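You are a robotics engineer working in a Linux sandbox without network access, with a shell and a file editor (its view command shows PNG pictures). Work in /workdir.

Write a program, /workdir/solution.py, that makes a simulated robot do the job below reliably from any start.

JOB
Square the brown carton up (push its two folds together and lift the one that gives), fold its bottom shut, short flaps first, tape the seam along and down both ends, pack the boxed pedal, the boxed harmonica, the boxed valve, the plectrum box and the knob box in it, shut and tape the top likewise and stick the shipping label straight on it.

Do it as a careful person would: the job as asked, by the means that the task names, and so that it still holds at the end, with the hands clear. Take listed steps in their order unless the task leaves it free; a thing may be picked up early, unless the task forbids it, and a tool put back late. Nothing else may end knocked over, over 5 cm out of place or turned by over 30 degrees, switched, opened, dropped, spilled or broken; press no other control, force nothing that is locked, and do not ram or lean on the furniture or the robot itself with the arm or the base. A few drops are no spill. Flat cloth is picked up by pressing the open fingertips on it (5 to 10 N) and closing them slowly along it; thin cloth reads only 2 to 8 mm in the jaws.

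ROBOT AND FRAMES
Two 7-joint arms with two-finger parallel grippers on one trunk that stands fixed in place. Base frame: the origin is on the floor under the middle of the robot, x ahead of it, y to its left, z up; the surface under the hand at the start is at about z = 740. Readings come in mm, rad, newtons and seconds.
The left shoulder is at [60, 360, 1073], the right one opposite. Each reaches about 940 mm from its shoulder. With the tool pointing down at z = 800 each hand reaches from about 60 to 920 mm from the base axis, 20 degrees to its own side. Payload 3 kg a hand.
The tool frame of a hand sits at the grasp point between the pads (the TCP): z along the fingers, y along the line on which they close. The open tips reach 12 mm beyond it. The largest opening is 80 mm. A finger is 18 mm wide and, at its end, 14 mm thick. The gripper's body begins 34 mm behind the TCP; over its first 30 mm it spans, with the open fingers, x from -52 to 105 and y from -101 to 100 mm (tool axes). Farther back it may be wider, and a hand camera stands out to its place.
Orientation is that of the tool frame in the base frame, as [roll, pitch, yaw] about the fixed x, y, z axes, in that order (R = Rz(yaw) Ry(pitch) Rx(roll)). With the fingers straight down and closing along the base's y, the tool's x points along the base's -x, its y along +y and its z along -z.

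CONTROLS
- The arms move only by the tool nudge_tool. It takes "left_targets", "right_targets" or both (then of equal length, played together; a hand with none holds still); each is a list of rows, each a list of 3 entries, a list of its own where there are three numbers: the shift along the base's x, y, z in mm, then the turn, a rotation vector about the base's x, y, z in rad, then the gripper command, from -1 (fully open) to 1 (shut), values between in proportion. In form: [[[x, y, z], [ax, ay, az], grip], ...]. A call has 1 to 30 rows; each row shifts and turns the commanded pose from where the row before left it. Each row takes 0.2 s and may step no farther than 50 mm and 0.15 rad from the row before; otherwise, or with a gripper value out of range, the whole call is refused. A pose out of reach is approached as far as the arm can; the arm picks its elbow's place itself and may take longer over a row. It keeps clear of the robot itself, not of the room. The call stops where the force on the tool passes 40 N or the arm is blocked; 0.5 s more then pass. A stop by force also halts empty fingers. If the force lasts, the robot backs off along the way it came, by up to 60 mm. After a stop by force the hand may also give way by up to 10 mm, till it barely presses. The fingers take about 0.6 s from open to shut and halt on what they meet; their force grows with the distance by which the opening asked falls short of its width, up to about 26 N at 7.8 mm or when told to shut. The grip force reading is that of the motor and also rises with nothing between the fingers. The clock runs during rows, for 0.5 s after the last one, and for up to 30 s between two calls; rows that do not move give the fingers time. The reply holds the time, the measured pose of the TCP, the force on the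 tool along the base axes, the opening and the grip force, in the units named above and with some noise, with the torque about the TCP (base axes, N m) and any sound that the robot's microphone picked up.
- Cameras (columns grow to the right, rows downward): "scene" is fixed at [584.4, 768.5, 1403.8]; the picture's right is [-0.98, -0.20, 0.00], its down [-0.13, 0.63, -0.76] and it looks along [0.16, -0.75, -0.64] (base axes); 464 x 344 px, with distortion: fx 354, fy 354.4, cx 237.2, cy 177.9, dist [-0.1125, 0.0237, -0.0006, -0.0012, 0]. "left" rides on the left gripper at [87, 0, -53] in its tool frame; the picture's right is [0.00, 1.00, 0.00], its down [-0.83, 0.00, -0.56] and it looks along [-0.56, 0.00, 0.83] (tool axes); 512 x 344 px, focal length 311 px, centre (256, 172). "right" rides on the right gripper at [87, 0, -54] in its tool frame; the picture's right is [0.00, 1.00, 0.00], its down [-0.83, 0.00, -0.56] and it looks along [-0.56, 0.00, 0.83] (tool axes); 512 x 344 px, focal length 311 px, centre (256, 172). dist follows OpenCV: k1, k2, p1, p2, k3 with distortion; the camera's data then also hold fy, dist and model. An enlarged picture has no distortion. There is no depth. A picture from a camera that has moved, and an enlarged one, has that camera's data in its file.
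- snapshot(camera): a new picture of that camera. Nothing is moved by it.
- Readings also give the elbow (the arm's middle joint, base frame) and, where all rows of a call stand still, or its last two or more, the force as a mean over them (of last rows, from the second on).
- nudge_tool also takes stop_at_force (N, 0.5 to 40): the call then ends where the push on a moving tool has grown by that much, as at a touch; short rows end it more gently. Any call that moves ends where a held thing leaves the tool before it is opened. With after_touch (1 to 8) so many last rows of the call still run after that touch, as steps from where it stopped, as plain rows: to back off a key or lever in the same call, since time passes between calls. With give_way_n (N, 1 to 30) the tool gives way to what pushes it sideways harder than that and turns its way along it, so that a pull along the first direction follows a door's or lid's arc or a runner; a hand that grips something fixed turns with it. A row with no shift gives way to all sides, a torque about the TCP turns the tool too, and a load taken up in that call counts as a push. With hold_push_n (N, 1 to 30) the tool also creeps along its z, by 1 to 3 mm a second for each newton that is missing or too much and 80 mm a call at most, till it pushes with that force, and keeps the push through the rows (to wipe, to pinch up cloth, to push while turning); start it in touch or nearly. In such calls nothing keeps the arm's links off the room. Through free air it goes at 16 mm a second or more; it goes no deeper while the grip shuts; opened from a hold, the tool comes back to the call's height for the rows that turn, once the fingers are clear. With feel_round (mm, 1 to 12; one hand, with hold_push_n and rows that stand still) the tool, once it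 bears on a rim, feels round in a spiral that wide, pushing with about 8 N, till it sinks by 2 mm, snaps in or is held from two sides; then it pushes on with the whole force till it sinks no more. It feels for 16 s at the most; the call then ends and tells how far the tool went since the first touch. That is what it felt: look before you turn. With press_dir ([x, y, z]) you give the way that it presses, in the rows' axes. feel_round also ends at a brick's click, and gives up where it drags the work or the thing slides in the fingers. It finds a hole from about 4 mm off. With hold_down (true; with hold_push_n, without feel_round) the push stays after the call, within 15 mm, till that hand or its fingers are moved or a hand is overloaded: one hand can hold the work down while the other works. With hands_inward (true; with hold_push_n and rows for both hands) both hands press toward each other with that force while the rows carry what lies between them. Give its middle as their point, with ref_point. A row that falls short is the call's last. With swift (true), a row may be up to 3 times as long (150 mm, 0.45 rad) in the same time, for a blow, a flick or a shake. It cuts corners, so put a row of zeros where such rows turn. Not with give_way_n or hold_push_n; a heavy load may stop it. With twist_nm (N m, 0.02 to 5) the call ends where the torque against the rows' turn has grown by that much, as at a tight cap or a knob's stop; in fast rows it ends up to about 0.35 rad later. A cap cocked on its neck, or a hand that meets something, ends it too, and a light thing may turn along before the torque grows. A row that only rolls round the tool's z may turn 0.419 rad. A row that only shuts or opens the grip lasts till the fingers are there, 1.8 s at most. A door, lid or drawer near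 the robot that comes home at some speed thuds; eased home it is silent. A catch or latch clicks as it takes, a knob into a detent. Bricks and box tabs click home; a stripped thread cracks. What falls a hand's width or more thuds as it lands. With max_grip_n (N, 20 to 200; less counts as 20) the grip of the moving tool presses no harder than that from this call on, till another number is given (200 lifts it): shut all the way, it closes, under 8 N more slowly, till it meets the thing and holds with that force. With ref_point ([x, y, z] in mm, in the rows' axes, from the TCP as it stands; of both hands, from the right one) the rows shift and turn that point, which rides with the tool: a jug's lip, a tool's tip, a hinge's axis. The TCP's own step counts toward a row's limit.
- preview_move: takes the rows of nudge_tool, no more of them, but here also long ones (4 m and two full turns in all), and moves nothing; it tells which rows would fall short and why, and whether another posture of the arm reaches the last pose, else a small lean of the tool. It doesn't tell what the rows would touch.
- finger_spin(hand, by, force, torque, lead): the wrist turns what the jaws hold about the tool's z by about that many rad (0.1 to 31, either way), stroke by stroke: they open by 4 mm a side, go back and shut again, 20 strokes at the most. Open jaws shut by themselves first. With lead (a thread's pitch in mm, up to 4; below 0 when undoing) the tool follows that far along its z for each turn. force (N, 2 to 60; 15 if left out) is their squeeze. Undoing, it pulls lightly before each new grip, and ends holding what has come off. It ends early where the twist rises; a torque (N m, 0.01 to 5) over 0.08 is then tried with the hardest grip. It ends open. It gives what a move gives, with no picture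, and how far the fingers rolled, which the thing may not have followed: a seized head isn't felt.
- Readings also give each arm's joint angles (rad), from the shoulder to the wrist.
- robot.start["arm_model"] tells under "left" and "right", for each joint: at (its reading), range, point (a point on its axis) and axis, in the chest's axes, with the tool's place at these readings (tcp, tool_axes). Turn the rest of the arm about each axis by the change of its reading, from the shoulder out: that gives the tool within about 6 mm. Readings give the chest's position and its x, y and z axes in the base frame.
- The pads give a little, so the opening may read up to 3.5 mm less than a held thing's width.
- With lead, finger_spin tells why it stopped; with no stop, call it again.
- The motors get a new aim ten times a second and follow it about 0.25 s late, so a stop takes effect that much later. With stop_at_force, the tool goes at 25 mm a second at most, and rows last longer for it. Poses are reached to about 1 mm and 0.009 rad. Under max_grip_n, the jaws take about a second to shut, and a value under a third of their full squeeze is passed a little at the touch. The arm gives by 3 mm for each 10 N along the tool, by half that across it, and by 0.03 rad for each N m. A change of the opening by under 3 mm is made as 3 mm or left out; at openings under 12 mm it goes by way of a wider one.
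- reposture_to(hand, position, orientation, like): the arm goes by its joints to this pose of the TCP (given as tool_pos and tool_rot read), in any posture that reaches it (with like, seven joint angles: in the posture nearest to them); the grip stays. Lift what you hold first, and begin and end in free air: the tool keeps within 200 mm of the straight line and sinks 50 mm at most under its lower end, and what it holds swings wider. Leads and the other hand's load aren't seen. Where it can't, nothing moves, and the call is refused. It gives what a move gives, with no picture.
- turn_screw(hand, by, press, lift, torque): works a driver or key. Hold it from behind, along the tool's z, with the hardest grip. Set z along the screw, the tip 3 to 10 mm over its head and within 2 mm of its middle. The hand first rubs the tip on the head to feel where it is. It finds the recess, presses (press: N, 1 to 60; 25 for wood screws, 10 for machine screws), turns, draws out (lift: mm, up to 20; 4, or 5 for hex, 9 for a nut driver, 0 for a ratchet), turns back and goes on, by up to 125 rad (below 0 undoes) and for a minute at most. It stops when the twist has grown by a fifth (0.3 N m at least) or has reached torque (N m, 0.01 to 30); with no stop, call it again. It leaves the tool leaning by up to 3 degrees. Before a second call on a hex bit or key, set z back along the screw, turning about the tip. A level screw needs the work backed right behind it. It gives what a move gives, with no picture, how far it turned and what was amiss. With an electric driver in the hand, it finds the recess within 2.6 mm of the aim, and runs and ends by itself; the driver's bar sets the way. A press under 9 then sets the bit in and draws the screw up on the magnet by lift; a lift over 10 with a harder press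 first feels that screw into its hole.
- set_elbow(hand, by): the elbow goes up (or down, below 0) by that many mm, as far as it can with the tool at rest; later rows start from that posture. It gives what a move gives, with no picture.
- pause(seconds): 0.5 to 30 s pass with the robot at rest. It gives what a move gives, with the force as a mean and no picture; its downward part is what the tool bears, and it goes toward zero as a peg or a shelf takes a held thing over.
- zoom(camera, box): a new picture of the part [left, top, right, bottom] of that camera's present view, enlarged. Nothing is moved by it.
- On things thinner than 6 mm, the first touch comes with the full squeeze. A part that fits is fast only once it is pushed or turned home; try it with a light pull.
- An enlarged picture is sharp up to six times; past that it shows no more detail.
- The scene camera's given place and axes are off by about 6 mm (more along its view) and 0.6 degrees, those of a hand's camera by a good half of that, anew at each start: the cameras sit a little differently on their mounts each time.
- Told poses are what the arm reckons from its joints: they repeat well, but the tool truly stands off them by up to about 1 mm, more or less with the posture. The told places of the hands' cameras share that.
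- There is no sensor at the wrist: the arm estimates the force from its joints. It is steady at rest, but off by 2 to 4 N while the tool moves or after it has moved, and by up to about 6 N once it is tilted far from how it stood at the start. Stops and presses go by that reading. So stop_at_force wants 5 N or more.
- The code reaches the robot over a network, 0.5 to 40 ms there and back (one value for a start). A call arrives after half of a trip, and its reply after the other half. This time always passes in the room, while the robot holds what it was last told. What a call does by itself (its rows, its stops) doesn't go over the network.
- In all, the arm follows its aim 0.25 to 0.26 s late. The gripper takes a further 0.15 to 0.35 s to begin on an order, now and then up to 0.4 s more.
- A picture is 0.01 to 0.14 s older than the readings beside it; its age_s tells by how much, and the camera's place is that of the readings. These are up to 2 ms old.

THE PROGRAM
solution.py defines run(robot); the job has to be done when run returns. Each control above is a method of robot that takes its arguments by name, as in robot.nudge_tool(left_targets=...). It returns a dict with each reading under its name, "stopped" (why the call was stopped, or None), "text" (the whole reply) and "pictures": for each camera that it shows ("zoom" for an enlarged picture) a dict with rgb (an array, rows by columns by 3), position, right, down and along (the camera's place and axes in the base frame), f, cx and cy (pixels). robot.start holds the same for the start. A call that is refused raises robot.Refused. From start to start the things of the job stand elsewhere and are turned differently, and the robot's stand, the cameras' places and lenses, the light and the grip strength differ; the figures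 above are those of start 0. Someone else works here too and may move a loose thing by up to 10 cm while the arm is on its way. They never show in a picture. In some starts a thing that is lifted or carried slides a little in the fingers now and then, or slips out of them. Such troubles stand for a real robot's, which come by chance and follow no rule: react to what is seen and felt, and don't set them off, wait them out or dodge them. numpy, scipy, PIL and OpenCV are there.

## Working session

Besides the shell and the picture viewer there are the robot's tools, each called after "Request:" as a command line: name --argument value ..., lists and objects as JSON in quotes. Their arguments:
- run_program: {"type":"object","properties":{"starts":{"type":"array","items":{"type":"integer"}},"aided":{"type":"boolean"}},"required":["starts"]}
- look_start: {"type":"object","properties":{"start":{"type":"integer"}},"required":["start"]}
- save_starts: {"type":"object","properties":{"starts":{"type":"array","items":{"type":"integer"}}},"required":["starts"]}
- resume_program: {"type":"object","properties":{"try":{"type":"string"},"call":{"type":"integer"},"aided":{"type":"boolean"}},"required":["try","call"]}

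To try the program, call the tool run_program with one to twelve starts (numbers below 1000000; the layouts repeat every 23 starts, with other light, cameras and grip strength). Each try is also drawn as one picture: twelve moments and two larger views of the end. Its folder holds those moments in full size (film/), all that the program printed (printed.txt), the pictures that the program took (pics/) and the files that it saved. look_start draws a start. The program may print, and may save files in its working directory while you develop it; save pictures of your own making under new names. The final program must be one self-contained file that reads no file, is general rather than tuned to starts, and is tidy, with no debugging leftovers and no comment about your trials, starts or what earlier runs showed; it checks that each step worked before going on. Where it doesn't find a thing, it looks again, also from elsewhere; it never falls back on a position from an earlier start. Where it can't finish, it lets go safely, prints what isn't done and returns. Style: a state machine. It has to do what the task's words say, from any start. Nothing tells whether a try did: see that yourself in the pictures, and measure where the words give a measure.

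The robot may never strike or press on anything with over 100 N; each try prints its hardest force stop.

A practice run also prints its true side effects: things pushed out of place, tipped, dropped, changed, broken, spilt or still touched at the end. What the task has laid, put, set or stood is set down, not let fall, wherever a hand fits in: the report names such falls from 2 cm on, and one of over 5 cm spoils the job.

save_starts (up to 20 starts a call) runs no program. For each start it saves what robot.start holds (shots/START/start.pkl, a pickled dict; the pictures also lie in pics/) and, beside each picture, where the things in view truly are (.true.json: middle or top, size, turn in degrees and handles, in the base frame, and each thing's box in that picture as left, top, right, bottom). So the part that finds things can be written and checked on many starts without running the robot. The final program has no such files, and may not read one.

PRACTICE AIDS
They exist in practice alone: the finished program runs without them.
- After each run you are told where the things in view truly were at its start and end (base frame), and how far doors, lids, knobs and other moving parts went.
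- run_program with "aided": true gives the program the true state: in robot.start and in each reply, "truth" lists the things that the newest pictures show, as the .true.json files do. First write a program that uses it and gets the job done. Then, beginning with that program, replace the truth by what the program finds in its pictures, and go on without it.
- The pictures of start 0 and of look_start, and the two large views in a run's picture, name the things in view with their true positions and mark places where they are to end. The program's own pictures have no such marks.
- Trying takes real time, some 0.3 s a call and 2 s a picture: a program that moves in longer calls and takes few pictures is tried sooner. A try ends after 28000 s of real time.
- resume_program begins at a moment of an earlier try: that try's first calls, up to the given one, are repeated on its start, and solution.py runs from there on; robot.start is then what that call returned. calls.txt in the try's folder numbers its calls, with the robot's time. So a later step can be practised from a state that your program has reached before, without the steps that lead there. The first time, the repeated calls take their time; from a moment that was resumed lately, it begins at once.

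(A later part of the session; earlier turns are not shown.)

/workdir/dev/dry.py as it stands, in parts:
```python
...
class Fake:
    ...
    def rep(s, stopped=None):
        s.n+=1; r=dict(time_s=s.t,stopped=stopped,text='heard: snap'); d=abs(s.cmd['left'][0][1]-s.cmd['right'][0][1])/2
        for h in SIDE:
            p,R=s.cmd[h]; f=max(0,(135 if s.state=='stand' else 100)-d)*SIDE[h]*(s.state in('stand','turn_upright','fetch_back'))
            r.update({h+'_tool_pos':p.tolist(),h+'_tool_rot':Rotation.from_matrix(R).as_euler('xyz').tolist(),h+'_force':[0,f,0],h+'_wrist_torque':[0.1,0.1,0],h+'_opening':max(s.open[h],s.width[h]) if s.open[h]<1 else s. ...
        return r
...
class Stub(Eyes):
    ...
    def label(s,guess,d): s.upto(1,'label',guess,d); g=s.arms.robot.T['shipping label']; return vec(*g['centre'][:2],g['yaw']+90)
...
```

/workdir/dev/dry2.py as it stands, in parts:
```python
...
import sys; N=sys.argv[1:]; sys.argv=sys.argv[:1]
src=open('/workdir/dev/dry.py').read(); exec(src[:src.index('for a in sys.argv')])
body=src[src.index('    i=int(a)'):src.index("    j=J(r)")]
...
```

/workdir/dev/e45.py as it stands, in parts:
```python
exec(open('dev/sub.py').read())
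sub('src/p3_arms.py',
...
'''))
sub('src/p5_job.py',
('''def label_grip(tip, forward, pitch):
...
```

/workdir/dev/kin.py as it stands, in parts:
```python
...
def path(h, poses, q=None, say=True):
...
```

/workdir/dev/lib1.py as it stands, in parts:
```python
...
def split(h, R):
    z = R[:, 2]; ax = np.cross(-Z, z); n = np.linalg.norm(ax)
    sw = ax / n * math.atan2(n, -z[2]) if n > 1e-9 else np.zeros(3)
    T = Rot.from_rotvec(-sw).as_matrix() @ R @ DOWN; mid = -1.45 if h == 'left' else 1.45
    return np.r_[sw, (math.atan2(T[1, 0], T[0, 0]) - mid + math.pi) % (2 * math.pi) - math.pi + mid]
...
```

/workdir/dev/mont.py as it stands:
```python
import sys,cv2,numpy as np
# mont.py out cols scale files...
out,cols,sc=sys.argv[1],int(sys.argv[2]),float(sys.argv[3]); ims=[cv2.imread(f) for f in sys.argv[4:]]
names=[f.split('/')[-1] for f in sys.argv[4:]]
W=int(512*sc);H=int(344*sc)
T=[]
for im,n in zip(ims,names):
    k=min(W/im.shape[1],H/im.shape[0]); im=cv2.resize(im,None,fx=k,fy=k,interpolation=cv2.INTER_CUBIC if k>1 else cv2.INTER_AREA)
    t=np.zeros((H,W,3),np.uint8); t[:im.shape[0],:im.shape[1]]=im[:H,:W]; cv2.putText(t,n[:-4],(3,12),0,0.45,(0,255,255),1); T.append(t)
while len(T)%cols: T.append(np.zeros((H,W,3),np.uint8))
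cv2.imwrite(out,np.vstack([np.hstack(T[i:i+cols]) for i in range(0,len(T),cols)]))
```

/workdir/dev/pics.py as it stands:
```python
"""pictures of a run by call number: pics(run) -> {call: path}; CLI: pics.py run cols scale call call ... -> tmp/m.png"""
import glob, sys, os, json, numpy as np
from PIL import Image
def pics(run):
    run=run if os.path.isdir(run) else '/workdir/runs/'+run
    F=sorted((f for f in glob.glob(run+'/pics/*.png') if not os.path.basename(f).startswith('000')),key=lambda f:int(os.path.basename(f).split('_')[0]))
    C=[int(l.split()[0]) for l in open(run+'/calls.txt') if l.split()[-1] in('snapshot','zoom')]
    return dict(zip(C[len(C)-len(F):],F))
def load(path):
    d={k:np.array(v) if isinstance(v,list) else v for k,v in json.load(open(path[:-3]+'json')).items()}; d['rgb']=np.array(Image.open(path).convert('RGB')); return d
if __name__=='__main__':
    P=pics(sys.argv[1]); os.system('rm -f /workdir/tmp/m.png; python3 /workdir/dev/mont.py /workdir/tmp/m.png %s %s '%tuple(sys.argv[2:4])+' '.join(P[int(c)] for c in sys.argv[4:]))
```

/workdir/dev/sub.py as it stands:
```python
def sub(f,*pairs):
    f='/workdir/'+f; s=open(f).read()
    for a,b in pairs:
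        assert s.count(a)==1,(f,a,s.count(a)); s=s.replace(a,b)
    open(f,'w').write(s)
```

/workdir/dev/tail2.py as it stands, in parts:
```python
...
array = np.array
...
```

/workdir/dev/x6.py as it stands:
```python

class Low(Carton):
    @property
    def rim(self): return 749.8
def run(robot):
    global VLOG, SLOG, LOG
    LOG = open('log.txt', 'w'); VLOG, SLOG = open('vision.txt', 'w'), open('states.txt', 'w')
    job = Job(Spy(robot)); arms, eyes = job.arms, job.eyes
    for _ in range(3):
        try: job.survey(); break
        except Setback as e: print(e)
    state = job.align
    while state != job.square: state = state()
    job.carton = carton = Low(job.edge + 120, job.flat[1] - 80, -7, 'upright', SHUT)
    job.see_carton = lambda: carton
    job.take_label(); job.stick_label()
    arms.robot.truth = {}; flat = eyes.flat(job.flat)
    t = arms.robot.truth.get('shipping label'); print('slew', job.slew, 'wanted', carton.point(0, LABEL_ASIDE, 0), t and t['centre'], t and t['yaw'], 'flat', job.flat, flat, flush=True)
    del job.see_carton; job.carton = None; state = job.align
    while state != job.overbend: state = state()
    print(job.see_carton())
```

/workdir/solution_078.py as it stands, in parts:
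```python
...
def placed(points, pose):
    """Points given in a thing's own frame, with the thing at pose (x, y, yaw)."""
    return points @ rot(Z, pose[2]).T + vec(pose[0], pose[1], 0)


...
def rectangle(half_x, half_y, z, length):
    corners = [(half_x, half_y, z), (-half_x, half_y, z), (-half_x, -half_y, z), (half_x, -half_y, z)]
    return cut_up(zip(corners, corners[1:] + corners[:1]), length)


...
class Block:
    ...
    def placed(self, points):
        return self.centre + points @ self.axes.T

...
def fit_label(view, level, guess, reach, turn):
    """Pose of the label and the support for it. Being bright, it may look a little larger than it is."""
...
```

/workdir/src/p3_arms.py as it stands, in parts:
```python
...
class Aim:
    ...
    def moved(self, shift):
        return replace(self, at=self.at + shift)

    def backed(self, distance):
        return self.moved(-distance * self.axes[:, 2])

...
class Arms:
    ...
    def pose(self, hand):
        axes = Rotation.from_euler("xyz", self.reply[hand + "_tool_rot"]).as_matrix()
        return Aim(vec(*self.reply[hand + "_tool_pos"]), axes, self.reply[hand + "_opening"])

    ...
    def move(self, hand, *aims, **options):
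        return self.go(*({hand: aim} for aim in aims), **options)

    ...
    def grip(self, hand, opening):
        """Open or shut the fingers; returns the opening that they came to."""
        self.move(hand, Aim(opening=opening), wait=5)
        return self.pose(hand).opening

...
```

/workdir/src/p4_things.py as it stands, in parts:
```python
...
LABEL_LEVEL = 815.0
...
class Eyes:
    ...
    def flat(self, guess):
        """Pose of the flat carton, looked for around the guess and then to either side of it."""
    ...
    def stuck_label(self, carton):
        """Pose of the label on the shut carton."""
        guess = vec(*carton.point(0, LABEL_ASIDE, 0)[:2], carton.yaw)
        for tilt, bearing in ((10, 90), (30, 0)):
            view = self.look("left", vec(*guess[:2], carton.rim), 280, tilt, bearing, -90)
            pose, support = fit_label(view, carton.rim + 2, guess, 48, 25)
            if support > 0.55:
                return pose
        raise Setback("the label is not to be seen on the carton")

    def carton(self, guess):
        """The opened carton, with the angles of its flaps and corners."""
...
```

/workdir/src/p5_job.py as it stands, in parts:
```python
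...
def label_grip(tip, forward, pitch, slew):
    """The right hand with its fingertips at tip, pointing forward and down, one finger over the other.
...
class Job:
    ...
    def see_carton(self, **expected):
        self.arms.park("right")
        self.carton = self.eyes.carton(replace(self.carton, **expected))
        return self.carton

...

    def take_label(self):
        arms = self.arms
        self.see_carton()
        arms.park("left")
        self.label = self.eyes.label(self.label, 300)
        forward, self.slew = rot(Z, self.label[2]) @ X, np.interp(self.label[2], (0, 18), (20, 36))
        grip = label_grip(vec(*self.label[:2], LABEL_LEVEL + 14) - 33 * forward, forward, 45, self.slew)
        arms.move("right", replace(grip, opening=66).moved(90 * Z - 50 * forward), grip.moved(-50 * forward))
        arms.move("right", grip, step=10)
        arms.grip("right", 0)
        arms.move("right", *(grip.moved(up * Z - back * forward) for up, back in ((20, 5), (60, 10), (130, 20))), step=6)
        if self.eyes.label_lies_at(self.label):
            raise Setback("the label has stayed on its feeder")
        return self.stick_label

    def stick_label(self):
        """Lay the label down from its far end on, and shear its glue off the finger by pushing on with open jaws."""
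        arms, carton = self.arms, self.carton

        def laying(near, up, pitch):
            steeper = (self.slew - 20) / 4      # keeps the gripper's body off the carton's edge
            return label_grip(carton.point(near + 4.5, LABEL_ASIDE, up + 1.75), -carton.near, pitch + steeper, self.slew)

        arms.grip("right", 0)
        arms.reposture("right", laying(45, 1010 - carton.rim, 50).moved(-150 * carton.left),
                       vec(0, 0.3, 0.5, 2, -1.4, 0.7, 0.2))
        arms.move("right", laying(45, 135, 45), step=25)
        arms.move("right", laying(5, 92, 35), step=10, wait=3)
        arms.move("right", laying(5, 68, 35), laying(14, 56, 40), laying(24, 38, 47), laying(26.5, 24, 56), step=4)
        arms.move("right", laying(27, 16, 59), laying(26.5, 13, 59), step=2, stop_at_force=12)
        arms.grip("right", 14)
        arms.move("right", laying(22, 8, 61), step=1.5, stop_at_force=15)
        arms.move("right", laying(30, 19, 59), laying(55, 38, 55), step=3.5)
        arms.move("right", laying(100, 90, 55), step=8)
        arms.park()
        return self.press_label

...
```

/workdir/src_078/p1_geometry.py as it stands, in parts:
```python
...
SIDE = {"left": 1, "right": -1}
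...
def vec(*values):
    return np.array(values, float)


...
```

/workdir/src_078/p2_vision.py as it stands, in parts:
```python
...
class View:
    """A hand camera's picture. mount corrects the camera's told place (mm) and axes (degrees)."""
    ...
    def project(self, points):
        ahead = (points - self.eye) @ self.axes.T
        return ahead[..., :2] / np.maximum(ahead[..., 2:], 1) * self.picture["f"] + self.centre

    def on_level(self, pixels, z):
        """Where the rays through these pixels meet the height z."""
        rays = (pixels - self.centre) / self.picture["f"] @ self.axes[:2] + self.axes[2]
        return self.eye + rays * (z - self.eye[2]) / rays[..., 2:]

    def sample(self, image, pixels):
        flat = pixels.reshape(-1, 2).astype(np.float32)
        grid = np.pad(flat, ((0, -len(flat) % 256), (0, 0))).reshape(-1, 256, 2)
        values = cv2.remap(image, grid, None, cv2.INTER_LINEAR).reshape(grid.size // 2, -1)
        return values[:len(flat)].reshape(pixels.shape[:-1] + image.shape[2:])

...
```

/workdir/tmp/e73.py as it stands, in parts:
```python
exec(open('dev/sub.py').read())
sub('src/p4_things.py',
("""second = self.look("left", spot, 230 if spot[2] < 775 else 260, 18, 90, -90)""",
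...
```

```bash
cd /workdir; for s in 110 111 43 24 33; do echo "== $s"; grep "take_label:\|stick_label:" runs/084_start$s/trace.txt | sed -E 's/l\[[^r]*r\[/r[/' | cut -d' ' -f1,3- | awk '{gsub(/ +/," "); print}' | cut -c1-175 | sed -n '3,5p;10,14p'; grep " square:" runs/084_start$s/trace.txt | sed -n 3p | sed -E 's/q\[[^]]*\]//g' | cut -c1-150; done; grep "see" runs/084_start110/log.txt | tail -6
```

```text
== 110
49 take_label:957 nud r[ 730 -376 1004] F[-2 0 0] o79.9 g0 q[ 0.04 0.44 0.14 1.74 -1.01 1.16 -0.78] 
50 take_label:957 nud r[ 730 -376 1004] F[-1 0 -1] o79.9 g0 q[ 0.04 0.44 0.14 1.74 -1. 1.16 -0.78] 
52 take_label:960 nud r[ 688 -475 836] F[-2 -2 -1] o66.0 g0 q[-0.3 0.55 0.12 2.03 -2.47 0.45 0.57] 
58 stick_label:976 nud r[ 718 -467 966] F[ 0 -2 -1] o27.7 g29 q[-0.24 0.35 0.04 2. -2.06 0.27 0.16] 
59 stick_label:977 rep r[ 562 -197 1020] F[ 1 -1 0] o26.9 g29 q[ 0.18 0.02 0.36 2.28 -1.02 1.06 -0.09] 
60 stick_label:979 nud r[580 -49 894] F[-2 -1 0] o26.5 g29 q[ 0.44 0.54 0.36 1.91 -1.18 1.25 0.27] 
61 stick_label:980 nud r[618 -54 850] F[-3 -1 1] o26.4 g29 q[ 0.5 0.69 0.27 1.82 -1.37 1.25 0.46] 
62 stick_label:981 nud r[599 -51 785] F[0 0 2] o26.4 g29 q[ 0.4 0.8 0.34 1.74 -1.16 1.17 0.17] 
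== 111
62 take_label:957 nud r[ 769 -337 1004] F[-2 -1 1] o79.9 g0 q[ 0.13 0.58 0.11 1.52 -0.96 1.24 -0.82] 
64 take_label:960 nud r[ 729 -447 836] F[-2 0 2] o65.9 g0 q[-0.22 0.62 0.1 1.9 -2.49 0.41 0.53] 
65 take_label:961 nud r[ 776 -428 835] F[-1 -1 2] o65.9 g0 q[-0.17 0.73 0.07 1.72 -2.33 0.36 0.38] 
71 stick_label:977 rep r[ 612 -149 1020] F[ 0 -1 2] o0.4 g40 q[ 0.43 0.23 0.16 2.01 -0.99 1.19 -0.12] 
72 stick_label:979 nud r[628 0 894] F[-1 -2 1] o0.4 g40 q[ 0.64 0.73 0.18 1.56 -1.06 1.33 0.12] 
73 stick_label:980 nud r[667 -5 849] F[-2 0 1] o0.4 g40 q[ 0.68 0.87 0.09 1.47 -1.2 1.28 0.28] 
74 stick_label:981 nud r[649 -4 786] F[ 0 -2 6] o0.4 g40 q[ 0.58 0.99 0.2 1.36 -1. 1.27 -0.02] 
75 stick_label:982 nud r[651 -2 786] F[-4 -3 5] o0.4 g40 q[ 0.57 1. 0.21 1.33 -0.98 1.28 -0.05] stopped in row 5 (right hand): the force on the tool changed by as much as was 
98 218s square:263 nud l[716 223 754] F[ 2 24  2] o40.0 g0  r[ 696 -165  756] F[ -2 -22   2] o0.0 g31  
== 43
49 take_label:957 nud r[ 616 -441 1003] F[ 0 1 -1] o79.8 g0 q[ 0.27 0.12 -0.23 2.21 -1.04 0.96 -0.73] 
51 take_label:960 nud r[ 575 -539 836] F[-1 0 -2] o65.8 g0 q[-0.35 0.36 0.02 2.33 -2.86 0.5 0.92] 
52 take_label:961 nud r[ 623 -526 836] F[-2 -1 -2] o65.8 g0 q[-0.3 0.44 0.02 2.19 -2.74 0.45 0.83] 
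58 stick_label:977 rep r[ 563 -248 1020] F[-1 0 -2] o0.3 g30 q[ 0.18 -0.05 0.25 2.37 -1.07 0.96 -0.12] 
59 stick_label:979 nud r[ 581 -100 894] F[-1 -1 0] o0.3 g30 q[ 0.45 0.44 0.25 2.05 -1.2 1.13 0.27] 
60 stick_label:980 nud r[ 619 -104 850] F[-2 0 -1] o0.3 g30 q[ 0.49 0.6 0.18 1.95 -1.4 1.13 0.5 ] 
61 stick_label:981 nud r[ 600 -102 784] F[-1 0 -2] o0.3 g30 q[ 0.39 0.72 0.25 1.88 -1.17 1.05 0.18] 
62 stick_label:982 nud r[ 601 -102 780] F[-1 1 -1] o0.3 g30 q[ 0.37 0.73 0.26 1.86 -1.14 1.04 0.12] stopped in row 6 (right hand): the force on the tool changed by as much as 
77 171s square:263 nud l[669 128 754] F[-2 28  2] o40.0 g0  r[ 656 -261  757] F[  0 -27   1] o0.0 g16  
== 24
49 take_label:957 nud r[ 695 -423 1004] F[-2 1 -1] o79.8 g0 q[ 0.05 0.32 0.03 1.92 -1.02 1.04 -0.78] 
50 take_label:957 nud r[ 696 -423 1003] F[-2 1 -1] o79.8 g0 q[ 0.05 0.32 0.03 1.92 -1.02 1.04 -0.78] 
52 take_label:960 nud r[ 654 -525 836] F[-4 0 -1] o65.8 g0 q[-0.33 0.5 0.07 2.1 -2.69 0.44 0.73] 
58 stick_label:976 nud r[ 683 -516 965] F[-2 0 0] o0.5 g30 q[-0.25 0.3 -0.05 2.04 -2.33 0.2 0.37] 
59 stick_label:977 rep r[ 563 -229 1020] F[-3 1 -1] o0.5 g30 q[ 0.26 -0.01 0.22 2.32 -1.04 1.04 -0.1 ] 
60 stick_label:979 nud r[580 -79 894] F[-4 1 0] o0.5 g30 q[ 0.45 0.5 0.29 1.96 -1.16 1.22 0.26] 
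61 stick_label:980 nud r[619 -84 850] F[-3 2 -2] o0.5 g30 q[ 0.5 0.65 0.21 1.87 -1.35 1.21 0.46] 
62 stick_label:981 nud r[601 -82 785] F[-3 0 -1] o0.5 g30 q[ 0.4 0.77 0.28 1.79 -1.14 1.14 0.16] 
77 171s square:263 nud l[668 146 753] F[ 0 27  6] o40.3 g0  r[ 651 -242  758] F[ -1 -27   2] o0.0 g21  
== 33
49 take_label:957 nud r[ 641 -374 1004] F[ 0 -1 -1] o79.9 g0 q[ 0.07 0.2 0.12 2.08 -1. 1.1 -0.68] 
51 take_label:960 nud r[ 598 -444 837] F[ 1 3 -1] o65.7 g0 q[-0.14 0.36 -0. 2.31 -2.36 0.45 0.8 ] 
52 take_label:961 nud r[ 647 -448 837] F[ 1 2 -2] o65.7 g0 q[-0.13 0.46 -0.02 2.15 -2.26 0.4 0.7 ] 
58 stick_label:977 rep r[ 558 -208 1020] F[ 1 0 -1] o0.3 g25 q[ 0.35 -0.1 0.08 2.44 -1.12 0.73 -0.05] 
59 stick_label:979 nud r[576 -59 895] F[ 1 0 -2] o0.3 g25 q[ 0.51 0.4 0.18 2.1 -1.32 0.9 0.39] 
60 stick_label:980 nud r[614 -65 851] F[2 1 0] o0.3 g25 q[ 0.56 0.56 0.11 2.01 -1.57 0.95 0.64] 
61 stick_label:981 nud r[596 -62 786] F[ 2 0 -1] o0.3 g26 q[ 0.44 0.67 0.2 1.94 -1.29 0.81 0.3 ] 
62 stick_label:982 nud r[596 -62 777] F[0 1 4] o0.3 g25 q[ 0.42 0.7 0.21 1.92 -1.24 0.8 0.24] 
76 166s square:263 nud l[664 168 753] F[ 0 26  4] o40.3 g0  r[ 649 -220  758] F[ -1 -26   0] o0.0 g19  
     see flat  715,-14,-6.3  #37 x1
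     see flat  668,-18,0.8  #46 x1
     see label  777,-458,15  #51 x1
     see label_lies_at  0.0  #57 x1
     see flat  663,-17,0.6  #71 x1
     see flat  663,-16,0.6  #74 x1
```

```bash
cd /workdir && for s in 110 111 43 24 33; do echo "== $s"; grep "take_label:96[1-4]" runs/084_start$s/trace.txt | grep nud | cut -d' ' -f1,3- | awk '{gsub(/ +/," "); print}' | cut -c1-75; grep "stick_label:98[2-5]" runs/084_start$s/trace.txt | cut -d' ' -f1,3- | awk '{gsub(/ +/," "); print}' | sed -E 's/q\[[^]]*\]//' | cut -c1-90; done; for d in runs/07[1-7]_*; do grep -h "take_label" $d/trace.txt 2>/dev/null| grep " r\[" | tail -1 | sed -E 's/.* (o[0-9.]*) g.*/\1/' ; done | tr '\n' ' '; python3 dev/pics.py runs/084_start110 3 1 57 >/dev/null; cp tmp/m.png tmp/a.png; python3 dev/pics.py runs/084_start111 3 1 69 > /dev/null; cp tmp/m.png tmp/b.png;  python3 dev/pics.py runs/084_start43 3 1 56 > /dev/null; cp tmp/m.png tmp/c.png; python3 dev/pics.py runs/084_start33 3 1 56 > /dev/null; cp tmp/m.png tmp/d.png; python3 - <<'E'
from PIL import Image
ims=[Image.open(f'/workdir/tmp/{c}.png').crop((0,0,512,344)) for c in 'abcd']
o=Image.new('RGB',(1024,688))
for i,m in enumerate(ims): o.paste(m,(512*(i%2),344*(i//2)))
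o.save('/workdir/tmp/m.png')
E
```

```text
== 110
53 take_label:961 nud r[ 737 -462 836] F[0 0 0] o66.0 g0 q[-0.25 0.65 0.11 
54 take_label:962 nud r[ 737 -461 840] F[-5 0 8] o27.7 g30 q[-0.26 0.64 0.1
55 take_label:963 nud r[ 717 -467 966] F[ 0 -2 -1] o27.7 g29 q[-0.24 0.35 0
56 take_label:964 nud r[ 718 -467 966] F[ 0 -2 -1] o27.7 g29 q[-0.24 0.35 0
63 stick_label:982 nud r[600 -52 780] F[ 1 -2 2] o26.2 g30  stopped in row 6 (right hand):
64 stick_label:983 nud r[600 -52 780] F[ 0 -1 4] o26.2 g29  
65 stick_label:984 nud r[601 -51 780] F[ 0 -1 5] o26.2 g29  stopped in row 6 (right hand):
66 stick_label:985 nud r[571 -49 797] F[ 0 0 -1] o26.2 g30  
== 111
65 take_label:961 nud r[ 776 -428 835] F[-1 -1 2] o65.9 g0 q[-0.17 0.73 0.0
66 take_label:962 nud r[ 780 -426 841] F[4 0 8] o0.4 g40 q[-0.18 0.72 0.08 
67 take_label:963 nud r[ 757 -435 965] F[-2 -1 0] o0.4 g40 q[-0.15 0.44 -0.
68 take_label:964 nud r[ 757 -435 965] F[-2 -1 0] o0.4 g40 q[-0.15 0.44 -0.
75 stick_label:982 nud r[651 -2 786] F[-4 -3 5] o0.4 g40  stopped in row 5 (right hand): t
76 stick_label:983 nud r[651 -2 786] F[-2 -2 2] o14.4 g0  
77 stick_label:984 nud r[654 -3 773] F[-6 -1 12] o14.4 g0  
78 stick_label:985 nud r[621 1 798] F[ 1 -1 0] o14.4 g0  
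== 43
52 take_label:961 nud r[ 623 -526 836] F[-2 -1 -2] o65.8 g0 q[-0.3 0.44 0.0
53 take_label:962 nud r[ 623 -526 836] F[ 0 1 -1] o0.3 g30 q[-0.31 0.44 0.0
54 take_label:963 nud r[ 605 -531 965] F[ 0 0 -2] o0.3 g30 q[-0.3 0.13 -0.0
55 take_label:964 nud r[ 605 -531 965] F[ 0 0 -1] o0.3 g30 q[-0.3 0.13 -0.0
62 stick_label:982 nud r[ 601 -102 780] F[-1 1 -1] o0.3 g30  stopped in row 6 (right hand)
63 stick_label:983 nud r[ 600 -102 779] F[-1 1 -1] o14.5 g0  
64 stick_label:984 nud r[ 604 -101 774] F[-1 1 4] o14.2 g0  stopped in row 8 (right hand):
65 stick_label:985 nud r[ 571 -100 797] F[-1 0 -2] o14.5 g0  
== 24
53 take_label:961 nud r[ 702 -510 836] F[-3 1 0] o65.8 g0 q[-0.28 0.6 0.05 
54 take_label:962 nud r[ 703 -510 836] F[-2 1 -1] o0.5 g30 q[-0.28 0.6 0.05
55 take_label:963 nud r[ 683 -516 965] F[-2 0 0] o0.5 g30 q[-0.25 0.3 -0.05
56 take_label:964 nud r[ 683 -516 965] F[-2 0 0] o0.5 g30 q[-0.25 0.3 -0.05
63 stick_label:982 nud r[600 -82 776] F[-4 -2 4] o0.5 g30  
64 stick_label:983 nud r[600 -82 776] F[-3 0 -2] o14.3 g0  
65 stick_label:984 nud r[605 -81 773] F[-7 0 8] o14.3 g0  
66 stick_label:985 nud r[572 -78 799] F[-2 1 -2] o14.3 g0  
== 33
52 take_label:961 nud r[ 647 -448 837] F[ 1 2 -2] o65.7 g0 q[-0.13 0.46 -0.
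53 take_label:962 nud r[ 648 -448 837] F[ 3 0 -4] o0.3 g25 q[-0.13 0.46 -0.
54 take_label:963 nud r[ 628 -446 966] F[ 1 -1 -2] o0.3 g25 q[-0.11 0.12 -0
55 take_label:964 nud r[ 628 -446 966] F[ 1 -1 -2] o0.3 g25 q[-0.11 0.12 -0
62 stick_label:982 nud r[596 -62 777] F[0 1 4] o0.3 g25  
63 stick_label:983 nud r[596 -62 777] F[ 2 2 -1] o14.5 g0  
64 stick_label:984 nud r[601 -62 773] F[-3 0 7] o14.2 g0  
65 stick_label:985 nud r[568 -59 800] F[ 1 -1 -2] o14.5 g0  
o0.4 o0.2 o0.0 o0.4 o0.4 o0.3 o0.4 o0.4 o0.2 o0.4 o0.4 o0.4 o0.1 o0.3 o0.0 o0.4 o0.0 o0.3 o0.4 o0.5 o0.3 o0.3 o0.5 o0.3 o0.3 
```

View /workdir/tmp/m.png

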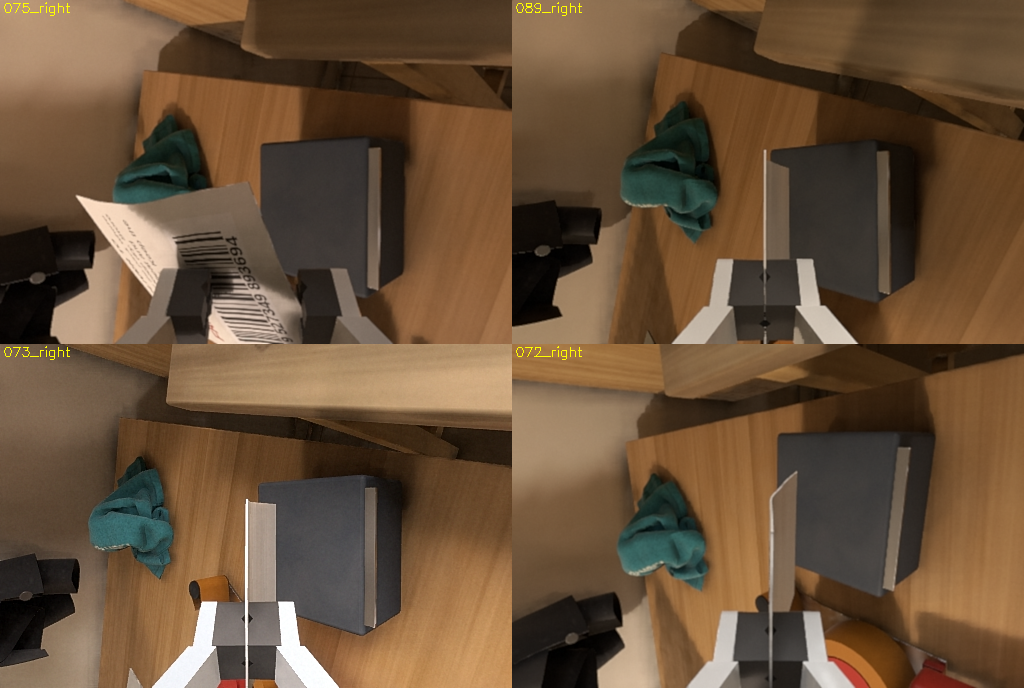

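```bash
cd /workdir && cat > dev/e46.py <<'E'
exec(open('dev/sub.py').read())
sub('src/p5_job.py',
('''    def take_label(self):
        arms = self.arms
''','''    def take_label(self):
        """Pinch the label's free end, and peel it off the feeder."""
        def closing(opening):
            """The hand backs away as it shuts, so that the end can swing up without sliding along the lower pad."""
            return replace(at_bend.backed(math.sqrt(38 ** 2 - min(opening / 2, 27) ** 2) - 12), opening=opening)

        arms = self.arms
'''),
('''        grip = label_grip(vec(*self.label[:2], LABEL_LEVEL + 14) - 33 * forward, forward, 45, self.slew)
        arms.move("right", replace(grip, opening=66).moved(90 * Z - 50 * forward), grip.moved(-50 * forward))
        arms.move("right", grip, step=10)
        arms.grip("right", 0)
        arms.move("right", *(grip.moved(up * Z - back * forward) for up, back in ((20, 5), (60, 10), (130, 20))), step=6)
''','''        at_bend = label_grip(vec(*self.label[:2], LABEL_LEVEL) - 19 * forward, forward, 45, self.slew)
        arms.move("right", closing(66).moved(90 * Z - 50 * forward), closing(66).moved(-50 * forward))
        arms.move("right", closing(66), step=10)
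        arms.move("right", *map(closing, (54, 48, 42, 36, 28, 18, 0)), step=1.2, wait=5)
        arms.move("right", *(closing(0).moved(up * Z - back * forward) for up, back in ((20, 5), (60, 10), (126, 16))), step=6)
'''),
('''        arms.grip("right", 14)
''','''        arms.grip("right", arms.pose("right").opening + 14)
'''))
E
python3 dev/e46.py; grep -n "def label_grip" -A8 src/p5_job.py | tail -3; python3 - <<'E'
import re
s=open('/workdir/dev/dry.py').read()
s=s.replace("f=max(0,(135 if s.state=='stand' else 100)-d)*SIDE[h]*(s.state in('stand','turn_upright','fetch_back'))","f=max(0,(135 if s.state=='stand' else 100)-d)*SIDE[h]*(s.state in('stand','turn_upright','fetch_back'))+(s.state=='square')*25*SIDE[h]*(d<193)")
open('/workdir/dev/dry.py','w').write(s)
E
timeout 100 python3 dev/dry.py 19 2>&1 | tail -14; awk 'length>126' src/*.py
```

```text
77-    return Aim(tip - 12 * axes[:, 2], axes)
78-
79-
== 19 edge 560 calls 451 pics 100 t 1136 rep 10 flat [715.  32.   0.] align align -3,10 -17,10 15,10 -2,-12 -2,33 
    overbend overbend:299 l [540.  66. 796.] err 0/0 SW 412 j7 0.00
    overbend overbend:304 left-table 2
    tape tape:652 hands 17 wrist/body
    tape tape:661 r [396.  23. 917.] err 0/0 SW 314 j5 0.02
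    take_label take_label:965 right-Rbench 19
        arms.move("right", *(closing(0).moved(up * Z - back * forward) for up, back in ((20, 5), (60, 10), (126, 16))), step=6)
```

```bash
cd /workdir && python3 - <<'E'
exec(open('dev/sub.py').read())
sub('src/p5_job.py',
('''        arms.move("right", *(closing(0).moved(up * Z - back * forward) for up, back in ((20, 5), (60, 10), (126, 16))), step=6)
''','''        peeling = (closing(0).moved(up * Z - back * forward) for up, back in ((20, 5), (60, 10), (126, 16)))
        arms.move("right", *peeling, step=6)
'''))
E
sed -n 1,117p src/p2_vision.py | grep -n "channels" ; cat > dev/e47.py <<'E'
import sys; sys.path.insert(0,'.')
from solution_078 import *
import glob, json
from PIL import Image
def view(f):
    d=json.load(open(f[:-4]+'.json')); d['rgb']=np.array(Image.open(f).convert('RGB')); return d
for r in sorted(glob.glob('runs/078_*')):
    fs=sorted(glob.glob(r+'/pics/*_left.png'), key=lambda f:int(f.split('/')[-1].split('_')[0]))
    for f in fs[-8:] if '111' in r else fs[-2:]:
        d=view(f)
        try: v=View(d,np.zeros(6))
        except Exception as e: print(list(d)); raise
        c=v.on_level(vec(256,172),845); 
        pose,sup=fit_label(v,845,vec(c[0],c[1],-8),48,25)
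        spots=v.project(placed(rectangle(30,20,845,5)[:,0],pose)); rim=v.project(placed(rectangle(50,32,845,5)[:,0],pose)); out=v.project(placed(rectangle(66,46,845,5)[:,0],pose))
        m=lambda s:np.median(v.sample(v.channels[...,0],s))
        print(f[5:], pose.round(), 'sup %.2f'%sup, 'white %.2f  rim %.2f  rim-out %.2f'%(m(spots)-np.median(v.channels[...,0]), m(rim)-np.median(v.channels[...,0]), m(rim)-m(out)))
E
python3 dev/e47.py
```

```text
11:        self.channels = cv2.merge([(red + green + blue) / 3, 2 * (red - green), 2 * (green - blue)])
44:            smooth = cv2.GaussianBlur(self.channels, (0, 0), blur)
078_start100/pics/768_left.png [657.  15.  -5.] sup 1.00 white 0.77  rim 0.77  rim-out 0.86
078_start100/pics/791_left.png [657.  15.  -5.] sup 1.00 white 0.71  rim 0.71  rim-out 0.80
078_start101/pics/851_left.png [662.  56.  -3.] sup 1.00 white 0.74  rim 0.77  rim-out 0.91
078_start101/pics/874_left.png [662.  56.  -2.] sup 1.00 white 0.75  rim 0.77  rim-out 0.90
078_start102/pics/751_left.png [668.   9.  -6.] sup 1.00 white 0.80  rim 0.85  rim-out 0.86
078_start102/pics/773_left.png [668.   9.  -6.] sup 1.00 white 0.80  rim 0.87  rim-out 0.87
078_start103/pics/756_left.png [693.  17.  -3.] sup 1.00 white 0.71  rim 0.71  rim-out 0.90
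078_start103/pics/779_left.png [693.  17.  -3.] sup 1.00 white 0.70  rim 0.72  rim-out 0.90
078_start104/pics/768_left.png [683. -40.  -6.] sup 1.00 white 0.72  rim 0.75  rim-out 0.95
078_start104/pics/790_left.png [683. -40.  -6.] sup 1.00 white 0.72  rim 0.76  rim-out 0.95
078_start105/pics/834_left.png [689.   0.  -6.] sup 1.00 white 0.83  rim 0.87  rim-out 0.85
078_start105/pics/857_left.png [689.   0.  -7.] sup 1.00 white 0.83  rim 0.87  rim-out 0.85
078_start106/pics/961_left.png [632.  25.  -9.] sup 1.00 white 0.61  rim 0.72  rim-out 0.80
078_start106/pics/983_left.png [632.  25.  -9.] sup 1.00 white 0.64  rim 0.72  rim-out 0.79
078_start107/pics/745_left.png [671.  12.  -6.] sup 1.00 white 0.83  rim 0.83  rim-out 0.91
078_start107/pics/767_left.png [671.  12.  -5.] sup 1.00 white 0.83  rim 0.83  rim-out 0.90
078_start108/pics/750_left.png [660. -37.  -6.] sup 1.00 white 0.81  rim 0.80  rim-out 0.88
078_start108/pics/772_left.png [660. -38.  -6.] sup 1.00 white 0.81  rim 0.80  rim-out 0.87
078_start109/pics/753_left.png [668.   9.  -6.] sup 1.00 white 0.84  rim 0.85  rim-out 0.91
078_start109/pics/775_left.png [668.   9.  -6.] sup 1.00 white 0.84  rim 0.85  rim-out 0.91
078_start110/pics/210_left.png [654. 218. -13.] sup 0.56 white -0.05  rim 0.05  rim-out -0.01
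078_start110/pics/213_left.png [675. 214.  -3.] sup 0.62 white 0.09  rim 0.15  rim-out 0.13
078_start111/pics/776_left.png [720.  40.  -6.] sup 0.50 white 0.16  rim 0.12  rim-out 0.19
078_start111/pics/793_left.png [615.  49.  -6.] sup 0.50 white 0.21  rim 0.12  rim-out 0.15
078_start111/pics/796_left.png [722.  -8.  -6.] sup 0.50 white -0.11  rim -0.10  rim-out -0.25
078_start111/pics/812_left.png [620.  50.  -7.] sup 0.62 white 0.20  rim 0.20  rim-out 0.22
078_start111/pics/835_left.png [614.  51.  -6.] sup 0.44 white 0.20  rim 0.15  rim-out 0.18
078_start111/pics/838_left.png [722.  -8.  -7.] sup 0.50 white -0.12  rim -0.10  rim-out -0.24
078_start111/pics/855_left.png [683.   9. -11.] sup 1.00 white 0.91  rim 0.94  rim-out 0.89
078_start111/pics/877_left.png [683.   9. -11.] sup 1.00 white 0.92  rim 0.94  rim-out 0.89
```

```bash
cd /workdir && python3 - <<'E'
exec(open('dev/sub.py').read())
sub('src/p4_things.py',
('''            pose, support = fit_label(view, carton.rim + 2, guess, 48, 25)
            if support > 0.55:''','''            pose, support = fit_label(view, carton.rim + 2, guess, 48, 25)
            if support > 0.7:'''))
s=open('dev/x6.py').read()
s=s.replace("""    del job.see_carton; job.carton = None; state = job.align
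    while state != job.overbend: state = state()
    print(job.see_carton())""","""    del job.see_carton; job.carton = None; state = job.align
    if abs(job.flat[0] - 667) > 8 or abs(job.flat[1] + 18) > 6: return
    try:
        while state != job.overbend: state = state()
        print(job.see_carton())
    except Setback as e: print(e)""")
open('dev/x6.py','w').write(s)
E
python3 dev/b.py exp=dev/x6.py
```

```text
(no output)
```

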